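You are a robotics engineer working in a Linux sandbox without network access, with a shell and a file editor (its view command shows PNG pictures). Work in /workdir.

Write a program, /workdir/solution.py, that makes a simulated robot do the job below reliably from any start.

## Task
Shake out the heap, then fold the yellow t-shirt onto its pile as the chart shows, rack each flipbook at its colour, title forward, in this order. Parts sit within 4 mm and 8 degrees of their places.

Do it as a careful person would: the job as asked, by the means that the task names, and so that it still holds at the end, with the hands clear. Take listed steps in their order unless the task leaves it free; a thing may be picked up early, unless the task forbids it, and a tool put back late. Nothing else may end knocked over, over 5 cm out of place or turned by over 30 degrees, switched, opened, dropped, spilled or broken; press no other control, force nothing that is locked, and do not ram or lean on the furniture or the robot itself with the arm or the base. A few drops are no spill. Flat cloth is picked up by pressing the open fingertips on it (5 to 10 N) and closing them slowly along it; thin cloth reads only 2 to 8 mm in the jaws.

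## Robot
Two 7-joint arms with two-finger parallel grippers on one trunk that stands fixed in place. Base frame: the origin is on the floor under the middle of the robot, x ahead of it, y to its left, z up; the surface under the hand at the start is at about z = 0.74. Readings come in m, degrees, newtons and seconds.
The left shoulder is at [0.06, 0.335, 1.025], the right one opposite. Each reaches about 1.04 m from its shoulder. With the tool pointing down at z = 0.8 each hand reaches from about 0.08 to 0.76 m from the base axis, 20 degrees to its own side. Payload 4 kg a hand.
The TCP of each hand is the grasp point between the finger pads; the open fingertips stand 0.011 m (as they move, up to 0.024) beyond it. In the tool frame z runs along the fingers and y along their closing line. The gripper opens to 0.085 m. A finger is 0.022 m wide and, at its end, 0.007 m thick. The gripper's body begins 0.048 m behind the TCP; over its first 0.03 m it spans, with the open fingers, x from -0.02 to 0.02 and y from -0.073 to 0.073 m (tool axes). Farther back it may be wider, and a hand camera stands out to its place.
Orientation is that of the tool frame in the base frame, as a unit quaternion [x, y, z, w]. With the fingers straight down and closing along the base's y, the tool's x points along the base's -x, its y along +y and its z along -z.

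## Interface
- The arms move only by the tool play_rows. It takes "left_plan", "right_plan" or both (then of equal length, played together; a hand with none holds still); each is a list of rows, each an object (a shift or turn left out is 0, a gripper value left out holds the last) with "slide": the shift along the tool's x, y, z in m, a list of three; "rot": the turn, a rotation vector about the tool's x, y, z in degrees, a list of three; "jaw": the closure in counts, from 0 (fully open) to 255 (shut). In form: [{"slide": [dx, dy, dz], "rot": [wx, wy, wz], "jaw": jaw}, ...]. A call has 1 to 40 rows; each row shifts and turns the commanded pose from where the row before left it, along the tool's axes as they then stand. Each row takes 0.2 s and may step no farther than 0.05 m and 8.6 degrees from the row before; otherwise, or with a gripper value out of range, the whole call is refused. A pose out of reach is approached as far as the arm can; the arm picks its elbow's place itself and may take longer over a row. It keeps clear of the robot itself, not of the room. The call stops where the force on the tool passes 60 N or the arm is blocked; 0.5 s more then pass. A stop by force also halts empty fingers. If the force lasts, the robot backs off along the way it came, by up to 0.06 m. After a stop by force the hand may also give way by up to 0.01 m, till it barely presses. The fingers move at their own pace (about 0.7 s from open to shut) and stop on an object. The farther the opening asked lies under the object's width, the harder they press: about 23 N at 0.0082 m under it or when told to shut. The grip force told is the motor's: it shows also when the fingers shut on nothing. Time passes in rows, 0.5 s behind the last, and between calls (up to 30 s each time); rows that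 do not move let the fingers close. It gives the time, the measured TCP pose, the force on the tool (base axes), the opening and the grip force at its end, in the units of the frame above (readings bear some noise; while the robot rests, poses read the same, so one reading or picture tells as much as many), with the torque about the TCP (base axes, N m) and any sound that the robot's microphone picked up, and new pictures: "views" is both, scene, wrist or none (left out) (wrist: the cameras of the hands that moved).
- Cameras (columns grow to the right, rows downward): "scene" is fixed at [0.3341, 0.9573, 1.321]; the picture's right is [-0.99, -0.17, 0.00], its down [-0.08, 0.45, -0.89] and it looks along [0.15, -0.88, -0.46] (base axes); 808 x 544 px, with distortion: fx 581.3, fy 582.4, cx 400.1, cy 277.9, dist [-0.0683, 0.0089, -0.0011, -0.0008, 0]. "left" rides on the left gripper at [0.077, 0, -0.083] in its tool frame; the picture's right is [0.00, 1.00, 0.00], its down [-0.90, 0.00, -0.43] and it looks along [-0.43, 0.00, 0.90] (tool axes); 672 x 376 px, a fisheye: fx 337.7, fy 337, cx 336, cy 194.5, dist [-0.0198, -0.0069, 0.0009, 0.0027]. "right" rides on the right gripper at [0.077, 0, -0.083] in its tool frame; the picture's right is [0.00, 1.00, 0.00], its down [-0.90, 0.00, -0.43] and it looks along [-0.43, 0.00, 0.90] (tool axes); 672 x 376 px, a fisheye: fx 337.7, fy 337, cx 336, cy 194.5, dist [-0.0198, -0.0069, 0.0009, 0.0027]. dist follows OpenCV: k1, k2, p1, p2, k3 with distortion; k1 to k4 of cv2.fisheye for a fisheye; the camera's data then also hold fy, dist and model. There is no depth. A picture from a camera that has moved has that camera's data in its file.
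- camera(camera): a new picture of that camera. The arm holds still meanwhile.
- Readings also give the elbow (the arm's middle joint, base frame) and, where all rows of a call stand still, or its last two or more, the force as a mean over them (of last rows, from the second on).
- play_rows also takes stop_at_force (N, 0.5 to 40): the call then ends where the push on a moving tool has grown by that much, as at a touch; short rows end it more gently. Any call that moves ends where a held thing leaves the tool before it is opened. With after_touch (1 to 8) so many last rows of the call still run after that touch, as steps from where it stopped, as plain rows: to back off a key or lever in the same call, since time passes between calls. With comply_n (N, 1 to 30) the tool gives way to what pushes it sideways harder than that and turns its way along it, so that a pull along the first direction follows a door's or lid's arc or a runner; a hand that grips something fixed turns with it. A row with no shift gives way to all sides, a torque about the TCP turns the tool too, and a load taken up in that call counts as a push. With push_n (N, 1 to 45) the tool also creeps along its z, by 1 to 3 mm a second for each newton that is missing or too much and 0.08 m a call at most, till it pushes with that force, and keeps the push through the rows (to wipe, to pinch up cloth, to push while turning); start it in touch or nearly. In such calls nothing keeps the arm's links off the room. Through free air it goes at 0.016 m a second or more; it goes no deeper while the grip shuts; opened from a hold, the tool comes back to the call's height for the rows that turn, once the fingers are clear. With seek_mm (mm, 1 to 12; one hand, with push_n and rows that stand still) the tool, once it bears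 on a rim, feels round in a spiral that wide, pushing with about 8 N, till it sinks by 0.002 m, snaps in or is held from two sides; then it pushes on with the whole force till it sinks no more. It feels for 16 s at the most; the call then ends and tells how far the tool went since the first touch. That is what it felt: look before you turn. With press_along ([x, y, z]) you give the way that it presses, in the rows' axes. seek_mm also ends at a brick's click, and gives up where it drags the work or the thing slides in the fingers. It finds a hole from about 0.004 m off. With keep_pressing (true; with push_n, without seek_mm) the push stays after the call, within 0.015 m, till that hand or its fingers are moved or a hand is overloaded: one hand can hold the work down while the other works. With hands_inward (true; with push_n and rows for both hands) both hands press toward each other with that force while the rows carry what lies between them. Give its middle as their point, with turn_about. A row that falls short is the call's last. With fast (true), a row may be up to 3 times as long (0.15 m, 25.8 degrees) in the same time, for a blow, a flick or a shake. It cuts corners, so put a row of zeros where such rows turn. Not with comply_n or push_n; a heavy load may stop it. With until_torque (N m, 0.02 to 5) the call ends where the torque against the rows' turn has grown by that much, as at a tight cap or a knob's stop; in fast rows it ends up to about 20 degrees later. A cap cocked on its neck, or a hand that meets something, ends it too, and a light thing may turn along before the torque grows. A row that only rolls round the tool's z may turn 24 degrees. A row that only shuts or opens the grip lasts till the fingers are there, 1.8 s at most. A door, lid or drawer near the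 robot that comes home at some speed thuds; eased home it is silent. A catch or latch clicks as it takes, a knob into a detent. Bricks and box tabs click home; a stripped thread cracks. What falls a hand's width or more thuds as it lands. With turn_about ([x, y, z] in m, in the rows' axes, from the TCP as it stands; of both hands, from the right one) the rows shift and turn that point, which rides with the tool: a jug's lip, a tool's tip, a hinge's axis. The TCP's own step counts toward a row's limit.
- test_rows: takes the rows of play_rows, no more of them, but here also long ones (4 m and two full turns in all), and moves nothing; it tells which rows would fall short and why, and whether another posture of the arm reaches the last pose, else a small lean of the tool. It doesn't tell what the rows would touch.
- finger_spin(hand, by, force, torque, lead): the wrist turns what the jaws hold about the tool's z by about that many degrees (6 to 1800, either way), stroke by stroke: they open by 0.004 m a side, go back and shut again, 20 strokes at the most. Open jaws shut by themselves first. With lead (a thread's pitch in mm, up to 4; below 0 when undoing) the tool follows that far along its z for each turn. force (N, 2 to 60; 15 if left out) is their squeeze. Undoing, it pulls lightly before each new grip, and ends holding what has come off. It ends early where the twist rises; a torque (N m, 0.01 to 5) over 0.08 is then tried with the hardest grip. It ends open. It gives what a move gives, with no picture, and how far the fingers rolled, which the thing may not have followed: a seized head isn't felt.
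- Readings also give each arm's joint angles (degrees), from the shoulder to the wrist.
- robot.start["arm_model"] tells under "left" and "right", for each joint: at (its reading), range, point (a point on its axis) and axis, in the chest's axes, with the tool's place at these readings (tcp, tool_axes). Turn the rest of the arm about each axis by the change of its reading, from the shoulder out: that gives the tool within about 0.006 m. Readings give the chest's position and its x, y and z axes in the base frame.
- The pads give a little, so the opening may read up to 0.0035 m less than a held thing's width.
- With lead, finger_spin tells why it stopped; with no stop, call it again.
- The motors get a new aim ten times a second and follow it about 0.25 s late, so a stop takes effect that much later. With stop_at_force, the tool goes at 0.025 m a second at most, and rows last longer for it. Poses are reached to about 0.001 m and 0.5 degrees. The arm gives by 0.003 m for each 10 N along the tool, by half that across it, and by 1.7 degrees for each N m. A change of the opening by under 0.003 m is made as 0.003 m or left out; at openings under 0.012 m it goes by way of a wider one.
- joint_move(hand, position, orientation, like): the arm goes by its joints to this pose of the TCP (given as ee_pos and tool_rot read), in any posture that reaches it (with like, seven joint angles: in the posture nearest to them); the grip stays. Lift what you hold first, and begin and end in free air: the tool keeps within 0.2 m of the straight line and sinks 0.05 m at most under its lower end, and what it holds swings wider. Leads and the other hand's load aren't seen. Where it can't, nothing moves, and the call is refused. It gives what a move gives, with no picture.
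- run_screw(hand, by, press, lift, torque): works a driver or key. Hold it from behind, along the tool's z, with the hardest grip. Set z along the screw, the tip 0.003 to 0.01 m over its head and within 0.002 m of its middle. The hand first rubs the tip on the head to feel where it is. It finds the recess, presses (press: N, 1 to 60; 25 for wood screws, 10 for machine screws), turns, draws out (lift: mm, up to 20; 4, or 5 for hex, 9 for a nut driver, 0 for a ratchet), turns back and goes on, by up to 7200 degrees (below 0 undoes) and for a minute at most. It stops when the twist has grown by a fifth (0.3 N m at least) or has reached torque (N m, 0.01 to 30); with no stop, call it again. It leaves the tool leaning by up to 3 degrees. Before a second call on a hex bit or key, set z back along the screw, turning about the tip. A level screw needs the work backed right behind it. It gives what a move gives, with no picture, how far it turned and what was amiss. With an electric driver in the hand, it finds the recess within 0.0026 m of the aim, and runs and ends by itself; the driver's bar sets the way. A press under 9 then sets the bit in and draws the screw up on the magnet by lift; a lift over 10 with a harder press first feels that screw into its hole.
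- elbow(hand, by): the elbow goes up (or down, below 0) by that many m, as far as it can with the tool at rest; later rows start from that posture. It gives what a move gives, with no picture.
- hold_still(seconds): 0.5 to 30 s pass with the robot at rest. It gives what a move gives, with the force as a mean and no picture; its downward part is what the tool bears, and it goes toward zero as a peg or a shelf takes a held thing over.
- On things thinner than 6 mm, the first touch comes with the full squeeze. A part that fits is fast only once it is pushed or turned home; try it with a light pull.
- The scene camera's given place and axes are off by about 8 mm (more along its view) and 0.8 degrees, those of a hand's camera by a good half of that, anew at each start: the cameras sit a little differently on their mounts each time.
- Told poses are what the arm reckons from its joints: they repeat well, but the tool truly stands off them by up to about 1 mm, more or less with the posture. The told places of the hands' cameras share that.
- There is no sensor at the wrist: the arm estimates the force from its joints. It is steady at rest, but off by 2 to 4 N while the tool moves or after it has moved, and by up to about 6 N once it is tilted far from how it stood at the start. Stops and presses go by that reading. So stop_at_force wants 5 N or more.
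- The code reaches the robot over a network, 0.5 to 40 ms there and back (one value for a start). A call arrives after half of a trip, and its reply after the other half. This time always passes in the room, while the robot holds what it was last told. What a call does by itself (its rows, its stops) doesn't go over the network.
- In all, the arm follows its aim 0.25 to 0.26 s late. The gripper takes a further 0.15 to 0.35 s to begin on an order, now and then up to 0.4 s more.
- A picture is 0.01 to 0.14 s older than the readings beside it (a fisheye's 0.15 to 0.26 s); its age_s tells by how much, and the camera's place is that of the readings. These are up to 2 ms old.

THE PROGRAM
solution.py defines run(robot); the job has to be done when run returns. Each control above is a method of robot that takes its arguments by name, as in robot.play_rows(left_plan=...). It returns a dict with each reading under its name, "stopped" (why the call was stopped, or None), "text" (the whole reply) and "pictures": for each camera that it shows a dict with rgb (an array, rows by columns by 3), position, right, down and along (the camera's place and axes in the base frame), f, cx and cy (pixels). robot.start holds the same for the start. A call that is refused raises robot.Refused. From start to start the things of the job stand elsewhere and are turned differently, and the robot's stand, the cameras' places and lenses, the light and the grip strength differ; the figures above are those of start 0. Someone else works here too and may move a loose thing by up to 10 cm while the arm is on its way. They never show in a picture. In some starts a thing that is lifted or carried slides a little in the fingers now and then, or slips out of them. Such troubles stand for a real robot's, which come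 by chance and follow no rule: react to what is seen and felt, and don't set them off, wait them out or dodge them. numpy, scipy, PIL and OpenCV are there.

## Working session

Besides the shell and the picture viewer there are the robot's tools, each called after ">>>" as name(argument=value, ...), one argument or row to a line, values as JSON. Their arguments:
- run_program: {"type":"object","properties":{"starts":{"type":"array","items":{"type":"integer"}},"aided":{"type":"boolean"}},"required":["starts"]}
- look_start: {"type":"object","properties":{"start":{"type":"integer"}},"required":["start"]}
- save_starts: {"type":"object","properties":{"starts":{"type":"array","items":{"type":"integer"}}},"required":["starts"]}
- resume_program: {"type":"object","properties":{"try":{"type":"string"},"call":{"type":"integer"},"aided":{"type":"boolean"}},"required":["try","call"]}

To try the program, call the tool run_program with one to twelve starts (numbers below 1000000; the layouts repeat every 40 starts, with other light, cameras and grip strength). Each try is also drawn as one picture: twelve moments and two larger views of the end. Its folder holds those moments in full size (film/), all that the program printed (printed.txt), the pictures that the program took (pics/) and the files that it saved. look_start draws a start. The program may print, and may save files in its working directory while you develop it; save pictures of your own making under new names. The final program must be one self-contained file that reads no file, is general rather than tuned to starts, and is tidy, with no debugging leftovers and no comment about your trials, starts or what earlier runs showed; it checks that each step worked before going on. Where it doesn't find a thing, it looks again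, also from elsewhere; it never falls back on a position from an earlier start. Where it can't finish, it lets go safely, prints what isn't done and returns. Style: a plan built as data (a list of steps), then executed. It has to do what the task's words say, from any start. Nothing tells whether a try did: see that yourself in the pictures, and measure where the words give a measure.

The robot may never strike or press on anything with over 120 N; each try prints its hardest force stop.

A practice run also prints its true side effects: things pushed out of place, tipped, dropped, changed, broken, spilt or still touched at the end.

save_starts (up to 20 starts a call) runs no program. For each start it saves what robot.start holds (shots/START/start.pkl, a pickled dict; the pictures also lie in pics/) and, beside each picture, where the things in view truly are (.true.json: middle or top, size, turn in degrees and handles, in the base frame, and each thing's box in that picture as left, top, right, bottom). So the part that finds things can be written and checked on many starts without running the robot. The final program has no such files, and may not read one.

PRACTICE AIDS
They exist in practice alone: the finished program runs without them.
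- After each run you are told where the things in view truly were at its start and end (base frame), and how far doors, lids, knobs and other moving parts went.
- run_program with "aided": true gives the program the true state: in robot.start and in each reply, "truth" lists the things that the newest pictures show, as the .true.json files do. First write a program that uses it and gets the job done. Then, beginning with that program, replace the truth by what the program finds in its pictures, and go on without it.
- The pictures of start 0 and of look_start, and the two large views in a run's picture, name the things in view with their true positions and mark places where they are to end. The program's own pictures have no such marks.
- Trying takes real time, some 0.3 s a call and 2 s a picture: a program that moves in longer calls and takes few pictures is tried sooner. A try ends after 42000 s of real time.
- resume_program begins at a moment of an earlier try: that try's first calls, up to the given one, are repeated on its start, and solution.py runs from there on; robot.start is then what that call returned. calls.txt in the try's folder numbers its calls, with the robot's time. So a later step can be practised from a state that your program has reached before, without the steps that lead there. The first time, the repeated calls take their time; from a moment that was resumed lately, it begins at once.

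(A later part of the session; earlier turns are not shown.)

```bash
cd /workdir; wc -l src/parts/*.py; cat solution.py
```

```text
   43 src/parts/00_head.py
  132 src/parts/10_geometry.py
  107 src/parts/20_view.py
  101 src/parts/30_rig.py
  103 src/parts/40_findrack.py
  121 src/parts/50_findshirt.py
  130 src/parts/60_survey.py
  117 src/parts/62_cloth.py
  119 src/parts/64_spread.py
  160 src/parts/66_fold.py
   83 src/parts/70_books.py
   54 src/parts/90_plan.py
 1270 total
import sys; sys.path.insert(0,'/workdir/src')
from hook import *
def run(robot):
    install(); watch(100); job = Job(robot)
    try: log('UNDONE', execute(job, stepped(PLAN[:7])))
    except Exception: log(traceback.format_exc())
```

```bash
cd /workdir; cat src/parts/00_head.py src/parts/10_geometry.py src/parts/20_view.py src/parts/30_rig.py
```

```text
"""Shake out, fold and stack the t-shirt, then rack the flipbooks by colour."""
import itertools
from collections import Counter, namedtuple
from functools import partial

import cv2
import numpy as np
from scipy import ndimage
from scipy.optimize import least_squares, linear_sum_assignment
from scipy.spatial.transform import Rotation

HANDS = ("left", "right")
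SIDE = {"left": 1, "right": -1}
OTHER = {"left": "right", "right": "left"}
UP = np.array([0.0, 0.0, 1.0])
TABLE = 0.74

# The robot. Tool axes: z along the fingers, y along their closing line, camera on the +x side.
SHOULDER = {hand: np.array([0.06, 0.335 * SIDE[hand], 1.025]) for hand in HANDS}
UPPER_ARM, FOREARM, WRIST_TO_TCP = 0.4208, 0.3143, 0.3095
ARM_FOLDED, ARM_SPAN, WRIST_BEND = 0.275, 0.70, 106.0
FINGER_TIP = 0.022
CAMERA_PLACE = np.array([0.077, 0.0, -0.083])
CAMERA_AXES = np.array([[0, 1, 0], [-0.9034, 0, -0.4288], [-0.4288, 0, 0.9034]]).T
FINGER_IN_PICTURE = np.array([(35, 380), (75, 295), (130, 280), (185, 228), (238, 228), (240, 310), (205, 380)])
OPEN, SHUT = 0, 255

# The shirt, lying flat and as the chart folds it, and its pile.
SHIRT_LONG, BODY_HALF, CUFF_SPAN = 0.425, 0.153, 0.445
FOLDED_LONG, FOLDED_HALF = 0.224, 0.091
PILE_TOP = TABLE + 0.051
BESIDE_PILE = 0.148     # from the pile's middle to where open fingers clear its board

# The rack, in a frame between the dots of its middle tier: (ahead, left, height) of each colour dot.
BOARD_TOP = TABLE + 0.009
DOTS = np.array([(0.044 * (tier - 1), 0.038 * side, BOARD_TOP + 0.009 + 0.02 * tier)
                 for tier in range(3) for side in (1, -1)])
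DOT_RADIUS, DOT_TO_POCKET, POCKET_DEPTH = 0.0062, 0.0208, 0.016
BOOK_THICK, BOOK_WIDE, BOOK_TALL = 0.012, 0.056, 0.104


class Trouble(Exception):
    """A step did not work out."""
# ---------------------------------------------------------------- geometry

def vec(*values):
    return np.array(values, float)


def unit(v):
    return np.asarray(v, float) / np.linalg.norm(v)


def at_height(point, z):
    return vec(point[0], point[1], z)


def turn(axis, degrees):
    i, j = {"x": (1, 2), "y": (2, 0), "z": (0, 1)}[axis]
    matrix, angle = np.eye(3), np.radians(degrees)
    matrix[i, i] = matrix[j, j] = np.cos(angle)
    matrix[j, i], matrix[i, j] = np.sin(angle), -np.sin(angle)
    return matrix


def heading_of(v):
    return float(np.degrees(np.arctan2(v[1], v[0])))


def towards(heading):
    return turn("z", heading)[:, 0]


def wrap(degrees):
    return (degrees + 180.0) % 360.0 - 180.0


class Frame:
    """An upright frame: `ahead` runs along its heading, `left` across it."""

    def __init__(self, origin, heading=0.0):
        self.origin, self.heading = at_height(origin, 0.0), float(heading)
        self.axes = turn("z", heading)

    def point(self, ahead, left=0.0, z=TABLE):
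        return self.origin + np.stack(np.broadcast_arrays(ahead, left, z), -1) @ self.axes.T

    def local(self, points):
        return (np.asarray(points)[..., :2] - self.origin[:2]) @ self.axes[:2, :2]

    def moved(self, ahead, left=0.0, by=0.0):
        return Frame(self.point(ahead, left), self.heading + by)


def facing(heading, lean=0.0, roll=0.0):
    """Fingers down, tilted by `lean` toward `heading` and by `roll` to its left; the camera leads."""
    return turn("z", heading) @ turn("x", roll) @ turn("y", -lean) @ np.diag([1.0, -1.0, -1.0])


def tilted(axes, heading, by):
    """The same tool with its fingers swung further toward `heading`."""
    return turn("z", heading) @ turn("y", -by) @ turn("z", -heading) @ axes


def bearing(hand, point):
    return heading_of(point - SHOULDER[hand])


def stretch(hand, place, axes):
    """How far the wrist is from the shoulder at this tool pose."""
    return np.linalg.norm(place - WRIST_TO_TCP * axes[:, 2] - SHOULDER[hand])


def tips_at(point, axes, clear=0.0):
    """The tool pose that puts the lowest edge of the fingertips `clear` above a point."""
    return point - FINGER_TIP * axes[:, 2] + (0.011 * abs(axes[2, 0]) + clear) * UP, axes


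def lean_for(hand, points, heading, liked=0):
    """The lean toward `heading`, nearest to the liked one, with which the fingertips reach all the points."""
    for lean in sorted(range(-20, 70), key=lambda lean: abs(lean - liked)):
        if all(ARM_FOLDED < stretch(hand, *tips_at(point, facing(heading, lean))) < ARM_SPAN for point in points):
            return lean
    return 70


def sight(hand, place, target, heading=0.0):
    """The tool pose whose camera looks at `target` from `place`, or from as near it as the arm gets."""
    place = np.array(place, float)
    for _ in range(80):
        along = unit(target - place)
        right = unit(np.cross(along, towards(heading)))
        axes = np.array([right, np.cross(along, right), along]).T @ CAMERA_AXES.T
        tcp = place - axes @ CAMERA_PLACE
        span = stretch(hand, tcp, axes)
        if ARM_FOLDED < span < ARM_SPAN:
            break
        place += 0.01 * towards(bearing(hand, place)) * (1 if span <= ARM_FOLDED else -1)
    return tcp, axes


def elbow_up(hand, place, axes):
    """The joint angles that give a tool pose with the elbow on top."""
    wrist = place - WRIST_TO_TCP * axes[:, 2] - SHOULDER[hand]
    span = np.linalg.norm(wrist)

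    def corner(a, b, opposite):
        return np.degrees(np.arccos(np.clip((a * a + b * b - opposite ** 2) / (2 * a * b), -1, 1)))

    swing = heading_of(wrist)
    shoulder = np.degrees(np.arccos(wrist[2] / span)) - corner(UPPER_ARM, span, FOREARM)
    elbow = 180.0 - corner(UPPER_ARM, FOREARM, span)
    wrist_turn = (turn("z", swing) @ turn("y", shoulder + elbow)).T @ axes @ turn("z", 180)
    roll = heading_of(wrist_turn[:, 2])
    roll = roll if abs(roll) < 100 else wrap(roll + 180)
    rest = turn("z", -roll) @ wrist_turn
    pitch, spin = heading_of(rest[[2, 0], 2]), heading_of(rest[1, [1, 0]])
    side = SIDE[hand]
    return [float(angle) for angle in (-side * swing, shoulder, 0, elbow, side * roll, pitch, side * spin)]


def within_reach(hand, point, axes, give=0.0):
    """The pose with the fingertips at a point, tilted from `axes` no more than the arm needs.

    With `give`, the point may come that much nearer to the shoulder."""
    heading = bearing(hand, point)
    for nearer in np.arange(0.0, give + 0.001, 0.02):
        for by in sorted(range(-40, 86, 2), key=abs):
            pose = tips_at(point - nearer * towards(heading), tilted(axes, heading, by))
            downward = -pose[1][2, 2]
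            span = ARM_SPAN + (0.02 if downward < 0.35 else 0.0)
            if downward > 0.05 and ARM_FOLDED < stretch(hand, *pose) < span:
                if abs(elbow_up(hand, *pose)[5]) < WRIST_BEND:
                    return pose
    raise Trouble(f"the {hand} hand cannot reach {np.round(point, 2)}")
# ---------------------------------------------------------------- pictures

def tint_of(colours):
    """How yellow each colour is."""
    red, green, blue = np.moveaxis(colours + 4.0, -1, 0)
    return np.log(np.sqrt(red * green) / blue)


class View:
    """A hand camera's picture. `mount` is that camera's shift and turn from its told place."""

    def __init__(self, picture, mount):
        self.rgb = np.asarray(picture["rgb"])
        self.mount = mount
        self.told_place = np.array(picture["position"], float)
        self.told_axes = np.array([picture["right"], picture["down"], picture["along"]], float).T
        self.focal = vec(picture["f"], picture["fy"])
        self.middle = vec(picture["cx"], picture["cy"])
        self.lens = np.append(np.asarray(picture["dist"], float)[::-1], 1.0)
        self.free = np.ones(self.rgb.shape[:2], np.uint8)
        mirrored = FINGER_IN_PICTURE * (-1, 1) + (self.rgb.shape[1], 0)
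        cv2.fillPoly(self.free, [FINGER_IN_PICTURE, mirrored], 0)
        smooth = cv2.blur(self.rgb, (3, 3))
        self.free[(tint_of(smooth) > 0.7) & (smooth[..., 0] > 110)] = 1

    @property
    def place(self):
        return self.told_place + self.told_axes @ self.mount[:3]

    @property
    def axes(self):
        return self.told_axes @ Rotation.from_rotvec(self.mount[3:]).as_matrix()

    def pixels(self, points):
        seen = (points - self.place) @ self.axes
        radius = np.linalg.norm(seen[..., :2], axis=-1, keepdims=True) + 1e-9
        angle = np.arctan2(radius, seen[..., 2:])
        bent = angle * np.polyval(self.lens, np.minimum(angle, 1.4) ** 2)
        return self.middle + self.focal * seen[..., :2] * bent / radius

    def rays(self, pixels):
        flat = (np.asarray(pixels, float) - self.middle) / self.focal
        bent = np.linalg.norm(flat, axis=-1, keepdims=True) + 1e-9
        angle = bent
        for _ in range(4):
            angle = bent / np.polyval(self.lens, angle ** 2)
        return np.concatenate([flat / bent * np.sin(angle), np.cos(angle)], -1) @ self.axes.T

    def hide(self, frame, ahead, left, top):
        """Leave out the part of the picture that a box on the table takes up."""
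        steps = np.linspace(-1, 1, 5)
        box = frame.point(ahead * steps[:, None, None], left * steps[None, :, None], vec(TABLE, top))
        corners = np.clip(self.pixels(box).reshape(-1, 2), -2000, 2000).astype(np.int32)
        cv2.fillConvexPoly(self.free, cv2.convexHull(corners), 0)

    def sample(self, points):
        """The colours at a grid of points, and which of them are in the picture, clear of the fingers."""
        where = self.pixels(points).astype(np.float32)
        colours = cv2.remap(self.rgb.astype(np.float32), where, None, cv2.INTER_LINEAR)
        return colours, cv2.remap(self.free, where, None, cv2.INTER_NEAREST) > 0


class Patch:
    """A level grid of points about a frame's origin: rows run ahead, columns to the left."""

    def __init__(self, frame, ahead, left, z, pitch):
        self.frame, self.z, self.pitch = frame, z, pitch
        self.ahead = pitch * np.arange(-round(ahead / pitch), round(ahead / pitch) + 1)
        self.left = pitch * np.arange(-round(left / pitch), round(left / pitch) + 1)
        self.points = frame.point(self.ahead[:, None], self.left[None, :], z)

    def point(self, row, column):
        return self.frame.point(self.ahead[0] + self.pitch * row, self.left[0] + self.pitch * column, self.z)


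def calibrate(views):
    """Fit the views' common mount so that the rays to features which two of them show meet."""
    mount, sift, matcher = views[0].mount, cv2.SIFT_create(contrastThreshold=0.015), cv2.BFMatcher()
    features = [sift.detectAndCompute(cv2.cvtColor(view.rgb, cv2.COLOR_RGB2GRAY), view.free) for view in views]
    pairs = []
    for i, j in itertools.combinations(range(len(views)), 2):
        (spots_i, marks_i), (spots_j, marks_j) = features[i], features[j]
        if min(len(spots_i), len(spots_j)) < 2:
            continue
        good = [a for a, b in matcher.knnMatch(marks_i, marks_j, k=2) if a.distance < 0.75 * b.distance]
        if good:
            pairs.append((views[i], np.array([spots_i[m.queryIdx].pt for m in good]),
                          views[j], np.array([spots_j[m.trainIdx].pt for m in good])))
    expected = np.repeat([0.003, 0.005], 3)

    def misses(scaled):
        mount[:] = scaled * expected
        found = [scaled]
        for a, pixels_a, b, pixels_b in pairs:
            base = unit(b.place - a.place)
            normal_a, normal_b = np.cross(base, a.rays(pixels_a)), np.cross(base, b.rays(pixels_b))
            spread = np.sqrt(np.sum(normal_a ** 2 + normal_b ** 2, 1))
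            found.append(a.focal[0] * np.cross(normal_a, normal_b) @ base / spread)
        return np.concatenate(found)

    scaled = np.zeros(6)
    for tolerance in (3.0, 1.0, 0.5):
        scaled = least_squares(misses, scaled, loss="cauchy", f_scale=tolerance).x
    agreeing = int(np.sum(np.abs(misses(scaled)[6:]) < 1.0))
    if agreeing < 40:
        mount[:] = 0.0
    return agreeing >= 40
# ---------------------------------------------------------------- arms

class Rig:
    """The robot's controls in terms of base-frame poses: a pose is (place, axes)."""

    def __init__(self, robot):
        self.robot = robot
        self.state = dict(robot.start)
        self.mounts = {hand: np.zeros(6) for hand in HANDS}
        self.aims = {}

    def call(self, control, **arguments):
        try:
            reply = getattr(self.robot, control)(**arguments)
        except self.robot.Refused as refusal:
            raise Trouble(f"{control} was refused: {refusal}") from refusal
        self.state.update(reply)
        return reply

    def pose(self, hand):
        return vec(*self.state[hand + "_ee_pos"]), Rotation.from_quat(self.state[hand + "_tool_rot"]).as_matrix()

    def opening(self, hand):
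        return self.state[hand + "_opening"]

    def force(self, hand):
        return vec(*self.state[hand + "_ft_force"])

    def commanded(self, hand):
        """Where rows start from: an arm that presses on something stands short of its aim."""
        if hand in self.aims and np.linalg.norm(self.force(hand)) > 3.5:
            return self.aims[hand]
        return self.pose(hand)

    def follow(self, ways, step=0.045, twist=8.0, slack=0.016, **options):
        """Lead the hands together through their ways, lists of (place, axes) or (place, axes, jaw).

        Returns why a touch stopped them, if `stop_at_force` is given and one did."""
        here = {hand: self.commanded(hand) for hand in ways}
        plans = {hand: [] for hand in ways}
        for goals in zip(*ways.values()):
            legs = {hand: (goal[0] - here[hand][0], Rotation.from_matrix(here[hand][1].T @ goal[1]).as_rotvec())
                    for hand, goal in zip(ways, goals)}
            count = max(1, *(int(np.ceil(max(np.linalg.norm(shift) / step, np.degrees(np.linalg.norm(spin)) / twist)))
                             for shift, spin in legs.values()))
            for hand, goal in zip(ways, goals):
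                shift, spin = legs[hand]
                for k in range(count):
                    axes = here[hand][1] @ Rotation.from_rotvec(spin * k / count).as_matrix()
                    row = {"slide": (axes.T @ shift / count).tolist(), "rot": np.degrees(spin / count).tolist()}
                    plans[hand].append({**row, "jaw": int(goal[2])} if len(goal) > 2 else row)
                here[hand] = goal[:2]
        stopped = None
        for first in range(0, len(next(iter(plans.values()))), 40):
            rows = {hand + "_plan": plan[first:first + 40] for hand, plan in plans.items()}
            stopped = self.call("play_rows", **rows, **options).get("stopped")
            if stopped:
                break
        missed = [hand for hand in ways if np.linalg.norm(self.pose(hand)[0] - here[hand][0]) > slack]
        if not (stopped or missed):
            self.aims.update(here)
            return None
        for hand in ways:
            self.aims.pop(hand, None)
        if stopped and "stop_at_force" in options and "left the tool" not in stopped:
            return stopped
        raise Trouble(stopped or f"the {missed[0]} hand fell short of its place")

    def move(self, goals, **options):
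        return self.follow({hand: [goal] for hand, goal in goals.items()}, **options)

    def dash(self, ways):
        self.follow(ways, step=0.14, twist=20.0, slack=0.025, fast=True)

    def shifted(self, hand, shift):
        place, axes = self.pose(hand)
        return place + shift, axes

    def tips(self, hand):
        place, axes = self.pose(hand)
        return place + FINGER_TIP * axes[:, 2]

    def travel(self, hand, place, axes):
        """Go through free air by the joints, which also sets the elbow back on top."""
        self.aims.pop(hand, None)
        try:
            self.call("joint_move", hand=hand, position=place.tolist(), like=elbow_up(hand, place, axes),
                      orientation=Rotation.from_matrix(axes).as_quat().tolist())
        except Trouble:
            self.move({hand: (place, axes)})
        if np.linalg.norm(self.pose(hand)[0] - place) > 0.012:
            raise Trouble(f"the {hand} hand did not get to its place")

    def jaws(self, closures):
        self.call("play_rows", **{hand + "_plan": [{"jaw": int(jaw)}] for hand, jaw in closures.items()})

    def look(self, hand):
        return View(self.call("camera", camera=hand)["pictures"][hand], self.mounts[hand])

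    def settle(self):
        self.call("hold_still", seconds=0.5)
```

```bash
cd /workdir; cat src/parts/40_findrack.py src/parts/50_findshirt.py src/parts/60_survey.py
```

```text
# ---------------------------------------------------------------- finding the rack and the books

def shades(colours):
    """Colours as brightness (at half weight) and two opponent tints, all logarithmic."""
    red, green, blue = np.moveaxis(np.log(np.asarray(colours, np.float32) + 16.0), -1, 0)
    return np.stack([(red + green + blue) / 6.0, red - green, (red + green) / 2.0 - blue], -1)


def disc(radius):
    span = np.arange(-int(radius) - 1, int(radius) + 2)
    return np.clip(radius + 0.5 - np.hypot(span[:, None], span[None, :]), 0, 1).astype(np.float32)


def dot_contrast(view, patch):
    """How much a dot-sized disc at each point differs from the plain wood to both sides of it."""
    colours, seen = view.sample(patch.points)
    kernel = disc(DOT_RADIUS / patch.pitch)
    mean = cv2.filter2D(shades(colours), -1, kernel / kernel.sum())
    gap = round(2.6 * DOT_RADIUS / patch.pitch)
    before, after = np.roll(mean, gap, 1), np.roll(mean, -gap, 1)
    contrast = np.linalg.norm(mean - (before + after) / 2, axis=-1) - np.linalg.norm(before - after, axis=-1)
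    wooden = np.minimum(before[..., 2], after[..., 2]) > 0.05
    return np.maximum(contrast, 0.0) * (seen & wooden)


def spot_rack(view):
    """The rack's frame, roughly, from its pattern of six dots; None if the view does not show it."""
    best, pitch = (0.0, None), 0.002
    for heading in range(-30, 31, 5):
        frame = Frame(view.place, heading)
        patches = [Patch(frame, 0.36, 0.6, z, pitch) for z in DOTS[::2, 2]]
        maps = [ndimage.maximum_filter(dot_contrast(view, patch), 3) for patch in patches]
        scores = np.sort([np.roll(maps[i // 2], -np.round(dot[:2] / pitch).astype(int), (0, 1))
                          for i, dot in enumerate(DOTS)], 0)
        score = scores[:3].mean(0) * (scores[0] > 0.02)
        if score.max() > best[0]:
            cell = np.unravel_index(score.argmax(), score.shape)
            best = (score.max(), Frame(patches[0].point(*cell), heading))
    return best[1] if best[0] > 0.15 else None


def measure_rack(view, rack):
    """The rack's exact frame and its dots' colours (None where one is hidden), or None."""
    places, colours = {}, [None] * len(DOTS)
    for i, dot in enumerate(DOTS):
        patch = Patch(rack.moved(*dot[:2]), 0.014, 0.032, dot[2], 0.0004)
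        near = np.hypot(patch.ahead[:, None], patch.left[None, :]) < 0.009
        contrast = dot_contrast(view, patch) * near
        if contrast.max() < 0.12:
            continue
        row, column = np.unravel_index(contrast.argmax(), contrast.shape)
        patch = Patch(Frame(patch.point(row, column), rack.heading), 0.0085, 0.012, dot[2], 0.0004)
        sample = view.sample(patch.points)[0]
        radius = np.hypot(patch.ahead[:, None], patch.left[None, :])
        colour, wood = np.median(sample[radius < 0.003], 0), np.median(sample[:, [0, -1]], (0, 1))
        inside = (sample - wood) @ (colour - wood) > 0.5 * np.sum((colour - wood) ** 2)
        inside = ndimage.binary_opening(inside & (radius < 0.0085), disc(10) > 0.5)
        if 0.7 < inside.sum() * patch.pitch ** 2 / (np.pi * DOT_RADIUS ** 2) < 1.3:
            places[i], colours[i] = patch.point(*ndimage.center_of_mass(inside))[:2], colour
    if len(places) < 4:
        return None
    model, found = DOTS[list(places)], np.array(list(places.values()))

    def misses(pose):
        return (Frame(pose, pose[2]).point(*model.T)[:, :2] - found).ravel()

    fit = least_squares(misses, [*rack.origin[:2], rack.heading], loss="cauchy", f_scale=0.0007,
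                        x_scale=[0.001, 0.001, 1.0])
    return (Frame(fit.x, fit.x[2]), colours) if np.median(np.abs(fit.fun)) < 0.0015 else None


def book_face_score(view, patch, colour):
    """How well an even, sharply bounded face of a book's colour and cross-section fits at each point."""
    sample, seen = view.sample(patch.points)
    shade = shades(sample)
    thick, wide = round(BOOK_THICK / patch.pitch / 2), round(BOOK_WIDE / patch.pitch / 2)
    rim = round(0.002 / patch.pitch)
    inner = (2 * (wide - rim) + 1, 2 * (thick - rim) + 1)
    mean = cv2.blur(shade, inner)
    unevenness = np.sum(cv2.blur(shade ** 2, inner) - mean ** 2, -1)
    edges = []
    for axis, half, strip in ((0, thick, (inner[0], rim | 1)), (1, wide, (rim | 1, inner[1]))):
        band = cv2.blur(shade, strip)
        step = np.linalg.norm(np.roll(band, rim, axis) - np.roll(band, -rim, axis), axis=-1)
        edges += [np.log(np.roll(step, side * half, axis) + 0.02) for side in (1, -1)]
    mismatch = np.sum((mean - shades(colour)) ** 2, -1) / 0.45 ** 2
    visible = cv2.blur(seen.astype(np.float32), inner) > 0.5
    return np.exp(np.mean(edges, 0) - mismatch) / (1.0 + unevenness / 0.08 ** 2) * visible


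def find_book(view, around, reach, colour, top):
    """The frame of the top face, at height `top`, of the upright book of this colour; or None."""
    found = around
    for span, pitch, turns in ((reach, 0.001, range(-12, 13, 4)), ((0.002, 0.002), 0.0004, np.arange(-3, 3.1, 0.75))):
        fits = []
        for by in turns:
            patch = Patch(found.moved(0, 0, by), span[0] + 0.012, span[1] + 0.034, top, pitch)
            within = (np.abs(patch.ahead[:, None]) <= span[0]) & (np.abs(patch.left[None, :]) <= span[1])
            score = book_face_score(view, patch, colour) * within
            cell = np.unravel_index(score.argmax(), score.shape)
            fits.append((score[cell], Frame(patch.point(*cell), patch.frame.heading)))
        best, found = max(fits, key=lambda fit: fit[0])
    return found if best > 0.13 else None
# ---------------------------------------------------------------- finding the shirt and the pile

class Shape:
    """The outline of a piece of yellow cloth, seen from above."""

    def __init__(self, patch, mask, views=()):
        self.patch, self.mask, self.views = patch, mask, views
        contours = cv2.findContours(mask.astype(np.uint8), cv2.RETR_EXTERNAL, cv2.CHAIN_APPROX_NONE)[0]
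        columns, rows = max(contours, key=len)[:, 0].T
        self.outline = patch.point(rows, columns)
        self.inside = patch.points[mask]
        self.centre = self.inside.mean(0)
        self.area = mask.sum() * patch.pitch ** 2

    def side_edge(self, frame, ahead, side, band=0.01):
        """How far the cloth reaches to one side of the frame's axis, that far along it."""
        local = frame.local(self.outline)
        across = side * local[np.abs(local[:, 0] - ahead) < band, 1]
        return across.max() if len(across) else 0.0

    def end_edge(self, frame, left, end, band=0.01):
        """How far along the frame's axis the cloth's far (+1) or near (-1) end lies."""
        local = frame.local(self.outline)
        along = end * local[np.abs(local[:, 1] - left) < band, 0]
        return end * along.max() if len(along) else 0.0

    def straightened(self, frame, stations):
        """The frame moved onto the line midway between the cloth's sides at these stations."""
        middles = [(self.side_edge(frame, at, 1, 0.004) - self.side_edge(frame, at, -1, 0.004)) / 2 for at in stations]
        slope, offset = np.polyfit(stations, middles, 1)
        return frame.moved(0.0, offset, np.degrees(np.arctan(slope)))

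    def farthest(self, point):
        return self.outline[np.linalg.norm((self.outline - point)[:, :2], axis=1).argmax()]

    def inset(self, tip, by):
        """A point that far into the cloth from a tip of its outline."""
        near = self.inside[np.linalg.norm((self.inside - tip)[:, :2], axis=1) < 0.05]
        return at_height(tip + by * unit(at_height(near.mean(0) - tip, 0.0)), TABLE)


def yellow_shapes(views, patch):
    """The pieces of cloth that the views agree on, largest first."""
    shown, denied = np.zeros((2, *patch.points.shape[:2]), bool)
    for view in views:
        colours, seen = view.sample(patch.points)
        tint, light = tint_of(cv2.GaussianBlur(colours, (0, 0), 0.7)), colours.sum(-1)
        seen &= light > 70
        plain = seen & (tint < 0.7)
        if plain.any():
            wood = np.median(tint[plain & (light >= np.percentile(light[plain], 60))])
            glare = np.clip((colours[..., 1] - 215) / 40, 0, 1)
            yellow = tint > np.maximum(wood + 0.38 - 0.25 * glare, 0.43)
            shown |= seen & yellow
            denied |= seen & ~yellow
    labels, count = ndimage.label(ndimage.binary_opening(shown & ~denied, np.ones((3, 3))))
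    masks = [ndimage.binary_fill_holes(labels == label) for label in range(1, count + 1)
             if np.sum(labels == label) * patch.pitch ** 2 > 0.011]
    return sorted((Shape(patch, mask, views) for mask in masks), key=lambda shape: -shape.area)


def on_grey(shape):
    """The share of a shape's surroundings that is grey board."""
    ring = ndimage.binary_dilation(shape.mask, iterations=7) & ~ndimage.binary_dilation(shape.mask, iterations=2)
    colours, seen = shape.views[0].sample(shape.patch.points)
    grey = (tint_of(colours) < 0.15) & (colours.sum(-1) < 560)
    return np.sum(grey & ring & seen) / max(1, np.sum(ring & seen))


def box_of(shape, heading):
    """The frame, length and width of the smallest rectangle round a shape, turned near `heading`."""
    boxes = []
    for by in np.arange(-30, 30.1, 0.5):
        frame = Frame(shape.centre, heading + by)
        local = frame.local(shape.outline)
        low, high = local.min(0), local.max(0)
        boxes.append((frame.moved(*(low + high) / 2), *(high - low)))
    return min(boxes, key=lambda box: box[1] * box[2])


def find_hem(shape, heading):
    """The frame in the middle of the hem, pointing out of the shirt, if the hem end lies flat and free."""
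    fits = []
    for by in range(-50, 51, 2):
        frame = Frame(shape.centre, heading + by)
        ahead, left = frame.local(shape.outline).T
        front = np.median(ahead[ahead > ahead.max() - 0.025])
        end = ahead > front - 0.09
        middle, half = (left[end].max() + left[end].min()) / 2, np.ptp(left[end]) / 2
        miss = np.minimum(np.abs(ahead[end] - front), np.abs(np.abs(left[end] - middle) - BODY_HALF))
        fits.append((np.sqrt(np.mean(miss ** 2)) + 0.3 * abs(half - BODY_HALF), frame.moved(front, middle)))
    miss, hem = min(fits, key=lambda fit: fit[0])
    print("hem miss", miss)
    return hem if miss < 0.013 else None


def shows_print(shape, frame):
    """Whether the drawing on the shirt's front shows, given the frame at its collar."""
    patch = Patch(frame.moved(0.165), 0.06, 0.055, shape.patch.z, 0.001)
    shares = []
    for view in shape.views:
        colours, seen = view.sample(patch.points)
        light = cv2.GaussianBlur(colours[..., :2].sum(-1), (0, 0), 0.8)
        lines = light < 0.86 * cv2.morphologyEx(light, cv2.MORPH_CLOSE, np.ones((7, 7), np.uint8))
        shares.append(np.sum(lines & seen) / max(1, seen.sum()))
    print("print share", shares)
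    return max(shares) > 0.012


def flat_frame(shape, hem):
    """The frame from the collar toward the hem, if the whole body lies flat and both sleeves are out."""
    frame = shape.straightened(hem.moved(-SHIRT_LONG), np.linspace(0.25, 0.39, 8))
    collar = np.mean([shape.end_edge(frame, side * 0.05, -1, 0.02) for side in (1, -1)])
    frame = frame.moved(collar)
    length = shape.end_edge(frame, 0.0, 1, 0.1)
    shoulders = [shape.end_edge(frame, side * 0.11, -1) for side in (1, -1)]
    sleeves = [shape.side_edge(frame, 0.13, side, 0.04) for side in (1, -1)]
    waist = [shape.side_edge(frame, at, side) for at in (0.25, 0.32) for side in (1, -1)]
    print("flat?", length, np.round(shoulders, 3), np.round(sleeves, 3), np.round(waist, 3), frame.origin, frame.heading)
    whole = abs(length - SHIRT_LONG) < 0.022 and max(shoulders) < 0.06 and min(sleeves) > BODY_HALF - 0.012
    return frame if whole and np.ptp(waist) < 0.025 else None
# ---------------------------------------------------------------- survey

class Job:
    """The robot and what has been found out about the work."""

    def __init__(self, robot):
        self.rig = Rig(robot)
        self.rack = self.colours = self.pile = None
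        self.work = None        # frame of the free table, where the collar is to lie
        self.shirt = None       # frame of the spread shirt, from its collar toward its hem
        self.last_seen = None   # where to look for the shirt first
        self.sleeves = {}       # how far each sleeve reaches from the shirt's middle
        self.edges = {}         # how far each folded side lies from the shirt's middle
        self.holding = set()    # the hands that have cloth in them


def nearer_hand(point):
    return min(HANDS, key=lambda hand: np.linalg.norm(point - SHOULDER[hand]))


def look_down(job, hand, frame, height):
    target = frame.point(0.0)
    job.rig.travel(hand, *sight(hand, target + height * UP, target, frame.heading))
    job.rig.settle()
    return job.rig.look(hand)


def calibrate_over(job, hand, target, overview):
    """Picture a spot from several sides and fit the camera's mount to those pictures."""
    views = [overview]
    for ahead, left, height, heading in ((0, 0.11, 0.28, -70), (0.03, 0.06, 0.25, -30), (0, 0, 0.32, 0),
                                         (0.06, -0.05, 0.25, 30), (0, -0.11, 0.28, 70)):
        job.rig.travel(hand, *sight(hand, target + vec(ahead, left, height), target, heading))
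        job.rig.settle()
        views.append(job.rig.look(hand))
    calibrate(views)
    print(hand, "mount", job.rig.mounts[hand])


def overviews(job, hand):
    """Pictures from high above one place after another on a hand's side of the table."""
    for ahead, aside in ((0.53, 0.31), (0.5, 0.6), (0.5, 0.02), (0.75, 0.3), (0.36, 0.3)):
        yield look_down(job, hand, Frame(vec(ahead, SIDE[hand] * aside)), 0.52)


def survey_rack(job):
    for view in overviews(job, "left"):
        rough = spot_rack(view)
        if rough:
            job.work = rough.moved(-0.236, -0.35)
            park(job, "right")
            calibrate_over(job, "left", rough.point(-0.05, 0, TABLE + 0.05), view)
            measured = measure_rack(look_down(job, "left", rough.moved(-0.03), 0.34), spot_rack(view) or rough)
            if measured and all(colour is not None for colour in measured[1]):
                job.rack, job.colours = measured
                return
    raise Trouble("the rack is not to be seen")


def look_at_pile(job, around, z):
    view = look_down(job, "right", around.moved(-0.025), 0.4)
    shapes = yellow_shapes([view], Patch(around, 0.17, 0.16, z, 0.001))
    return min(shapes, key=lambda shape: np.linalg.norm(around.local(shape.centre)), default=None)


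def survey_pile(job):
    park(job, "left")
    for view in overviews(job, "right"):
        shapes = yellow_shapes([view], Patch(Frame(view.place), 0.4, 0.65, PILE_TOP - 0.015, 0.002))
        rough = max(shapes, key=on_grey, default=None)
        if rough is None or on_grey(rough) < 0.4:
            continue
        calibrate_over(job, "right", rough.centre + vec(0.04, 0, 0), view)
        pile = Frame(rough.centre)
        for _ in range(2):
            shape = look_at_pile(job, pile, PILE_TOP - 0.012)
            pile, length, width = box_of(shape, 0.0) if shape else (pile, 0.0, 0.0)
        print("pile", pile.origin, pile.heading, length, width)
        if abs(length - FOLDED_LONG) < 0.04 and abs(width - 2 * FOLDED_HALF) < 0.04:
            job.pile = pile
            job.last_seen = next((other.centre for other in shapes if other is not rough), pile.point(0.3))
            job.work = work_frame(job)
            return
    raise Trouble("the pile is not to be seen")


def work_frame(job):
    """The free table between pile and rack: midway, but with room for a hand beside the books."""
    gap = -job.rack.local(job.pile.origin)[1]
    return job.rack.moved(-0.236, -np.clip(gap / 2 - 0.005, 0.328, 0.36))


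def park(job, hand):
    """Take a hand out to its own side of the work, unless it is there already."""
    place = job.rig.pose(hand)[0]
    if SIDE[hand] * job.work.local(place)[1] < 0.3 or place[2] < TABLE + 0.2:
        spot = job.work.point(0.22, SIDE[hand] * 0.38, TABLE + 0.3)
        job.rig.travel(hand, *within_reach(hand, spot, facing(0, 15), give=0.2))


def hide_furniture(job, view):
    view.hide(job.pile, 0.13, 0.108, PILE_TOP)
    view.hide(job.rack.moved(-0.076), 0.165, 0.08, BOARD_TOP + BOOK_TALL)
    return view


def observe(job, focus, offsets=(0.0,), height=0.5, z=TABLE + 0.008):
    """The shirt's shape from above `focus`, or None; several sideways offsets see round the fingers."""
    eye = nearer_hand(focus)
    park(job, OTHER[eye])
    views = []
    for left in offsets:
        views.append(hide_furniture(job, look_down(job, eye, Frame(focus).moved(-0.02, left), height)))
    shapes = yellow_shapes(views, Patch(Frame(focus), 0.36, 0.42, z, 0.002))
    return shapes[0] if shapes else None


def find_shirt(job):
    """The shirt's shape, wherever it lies."""
    foci = [job.last_seen] + [job.work.point(*spot) for spot in ((0.2, 0), (0.45, -0.35), (0.45, 0.1), (0.2, 0.45))]
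    for focus in foci:
        for _ in range(3):
            shape = observe(job, focus, (0.11, -0.11), z=TABLE + 0.004)
            if shape is None:
                break
            job.last_seen = shape.centre
            if np.linalg.norm((shape.centre - focus)[:2]) < 0.11:
                return shape
            focus = shape.centre
    raise Trouble("the shirt is not to be seen")
```

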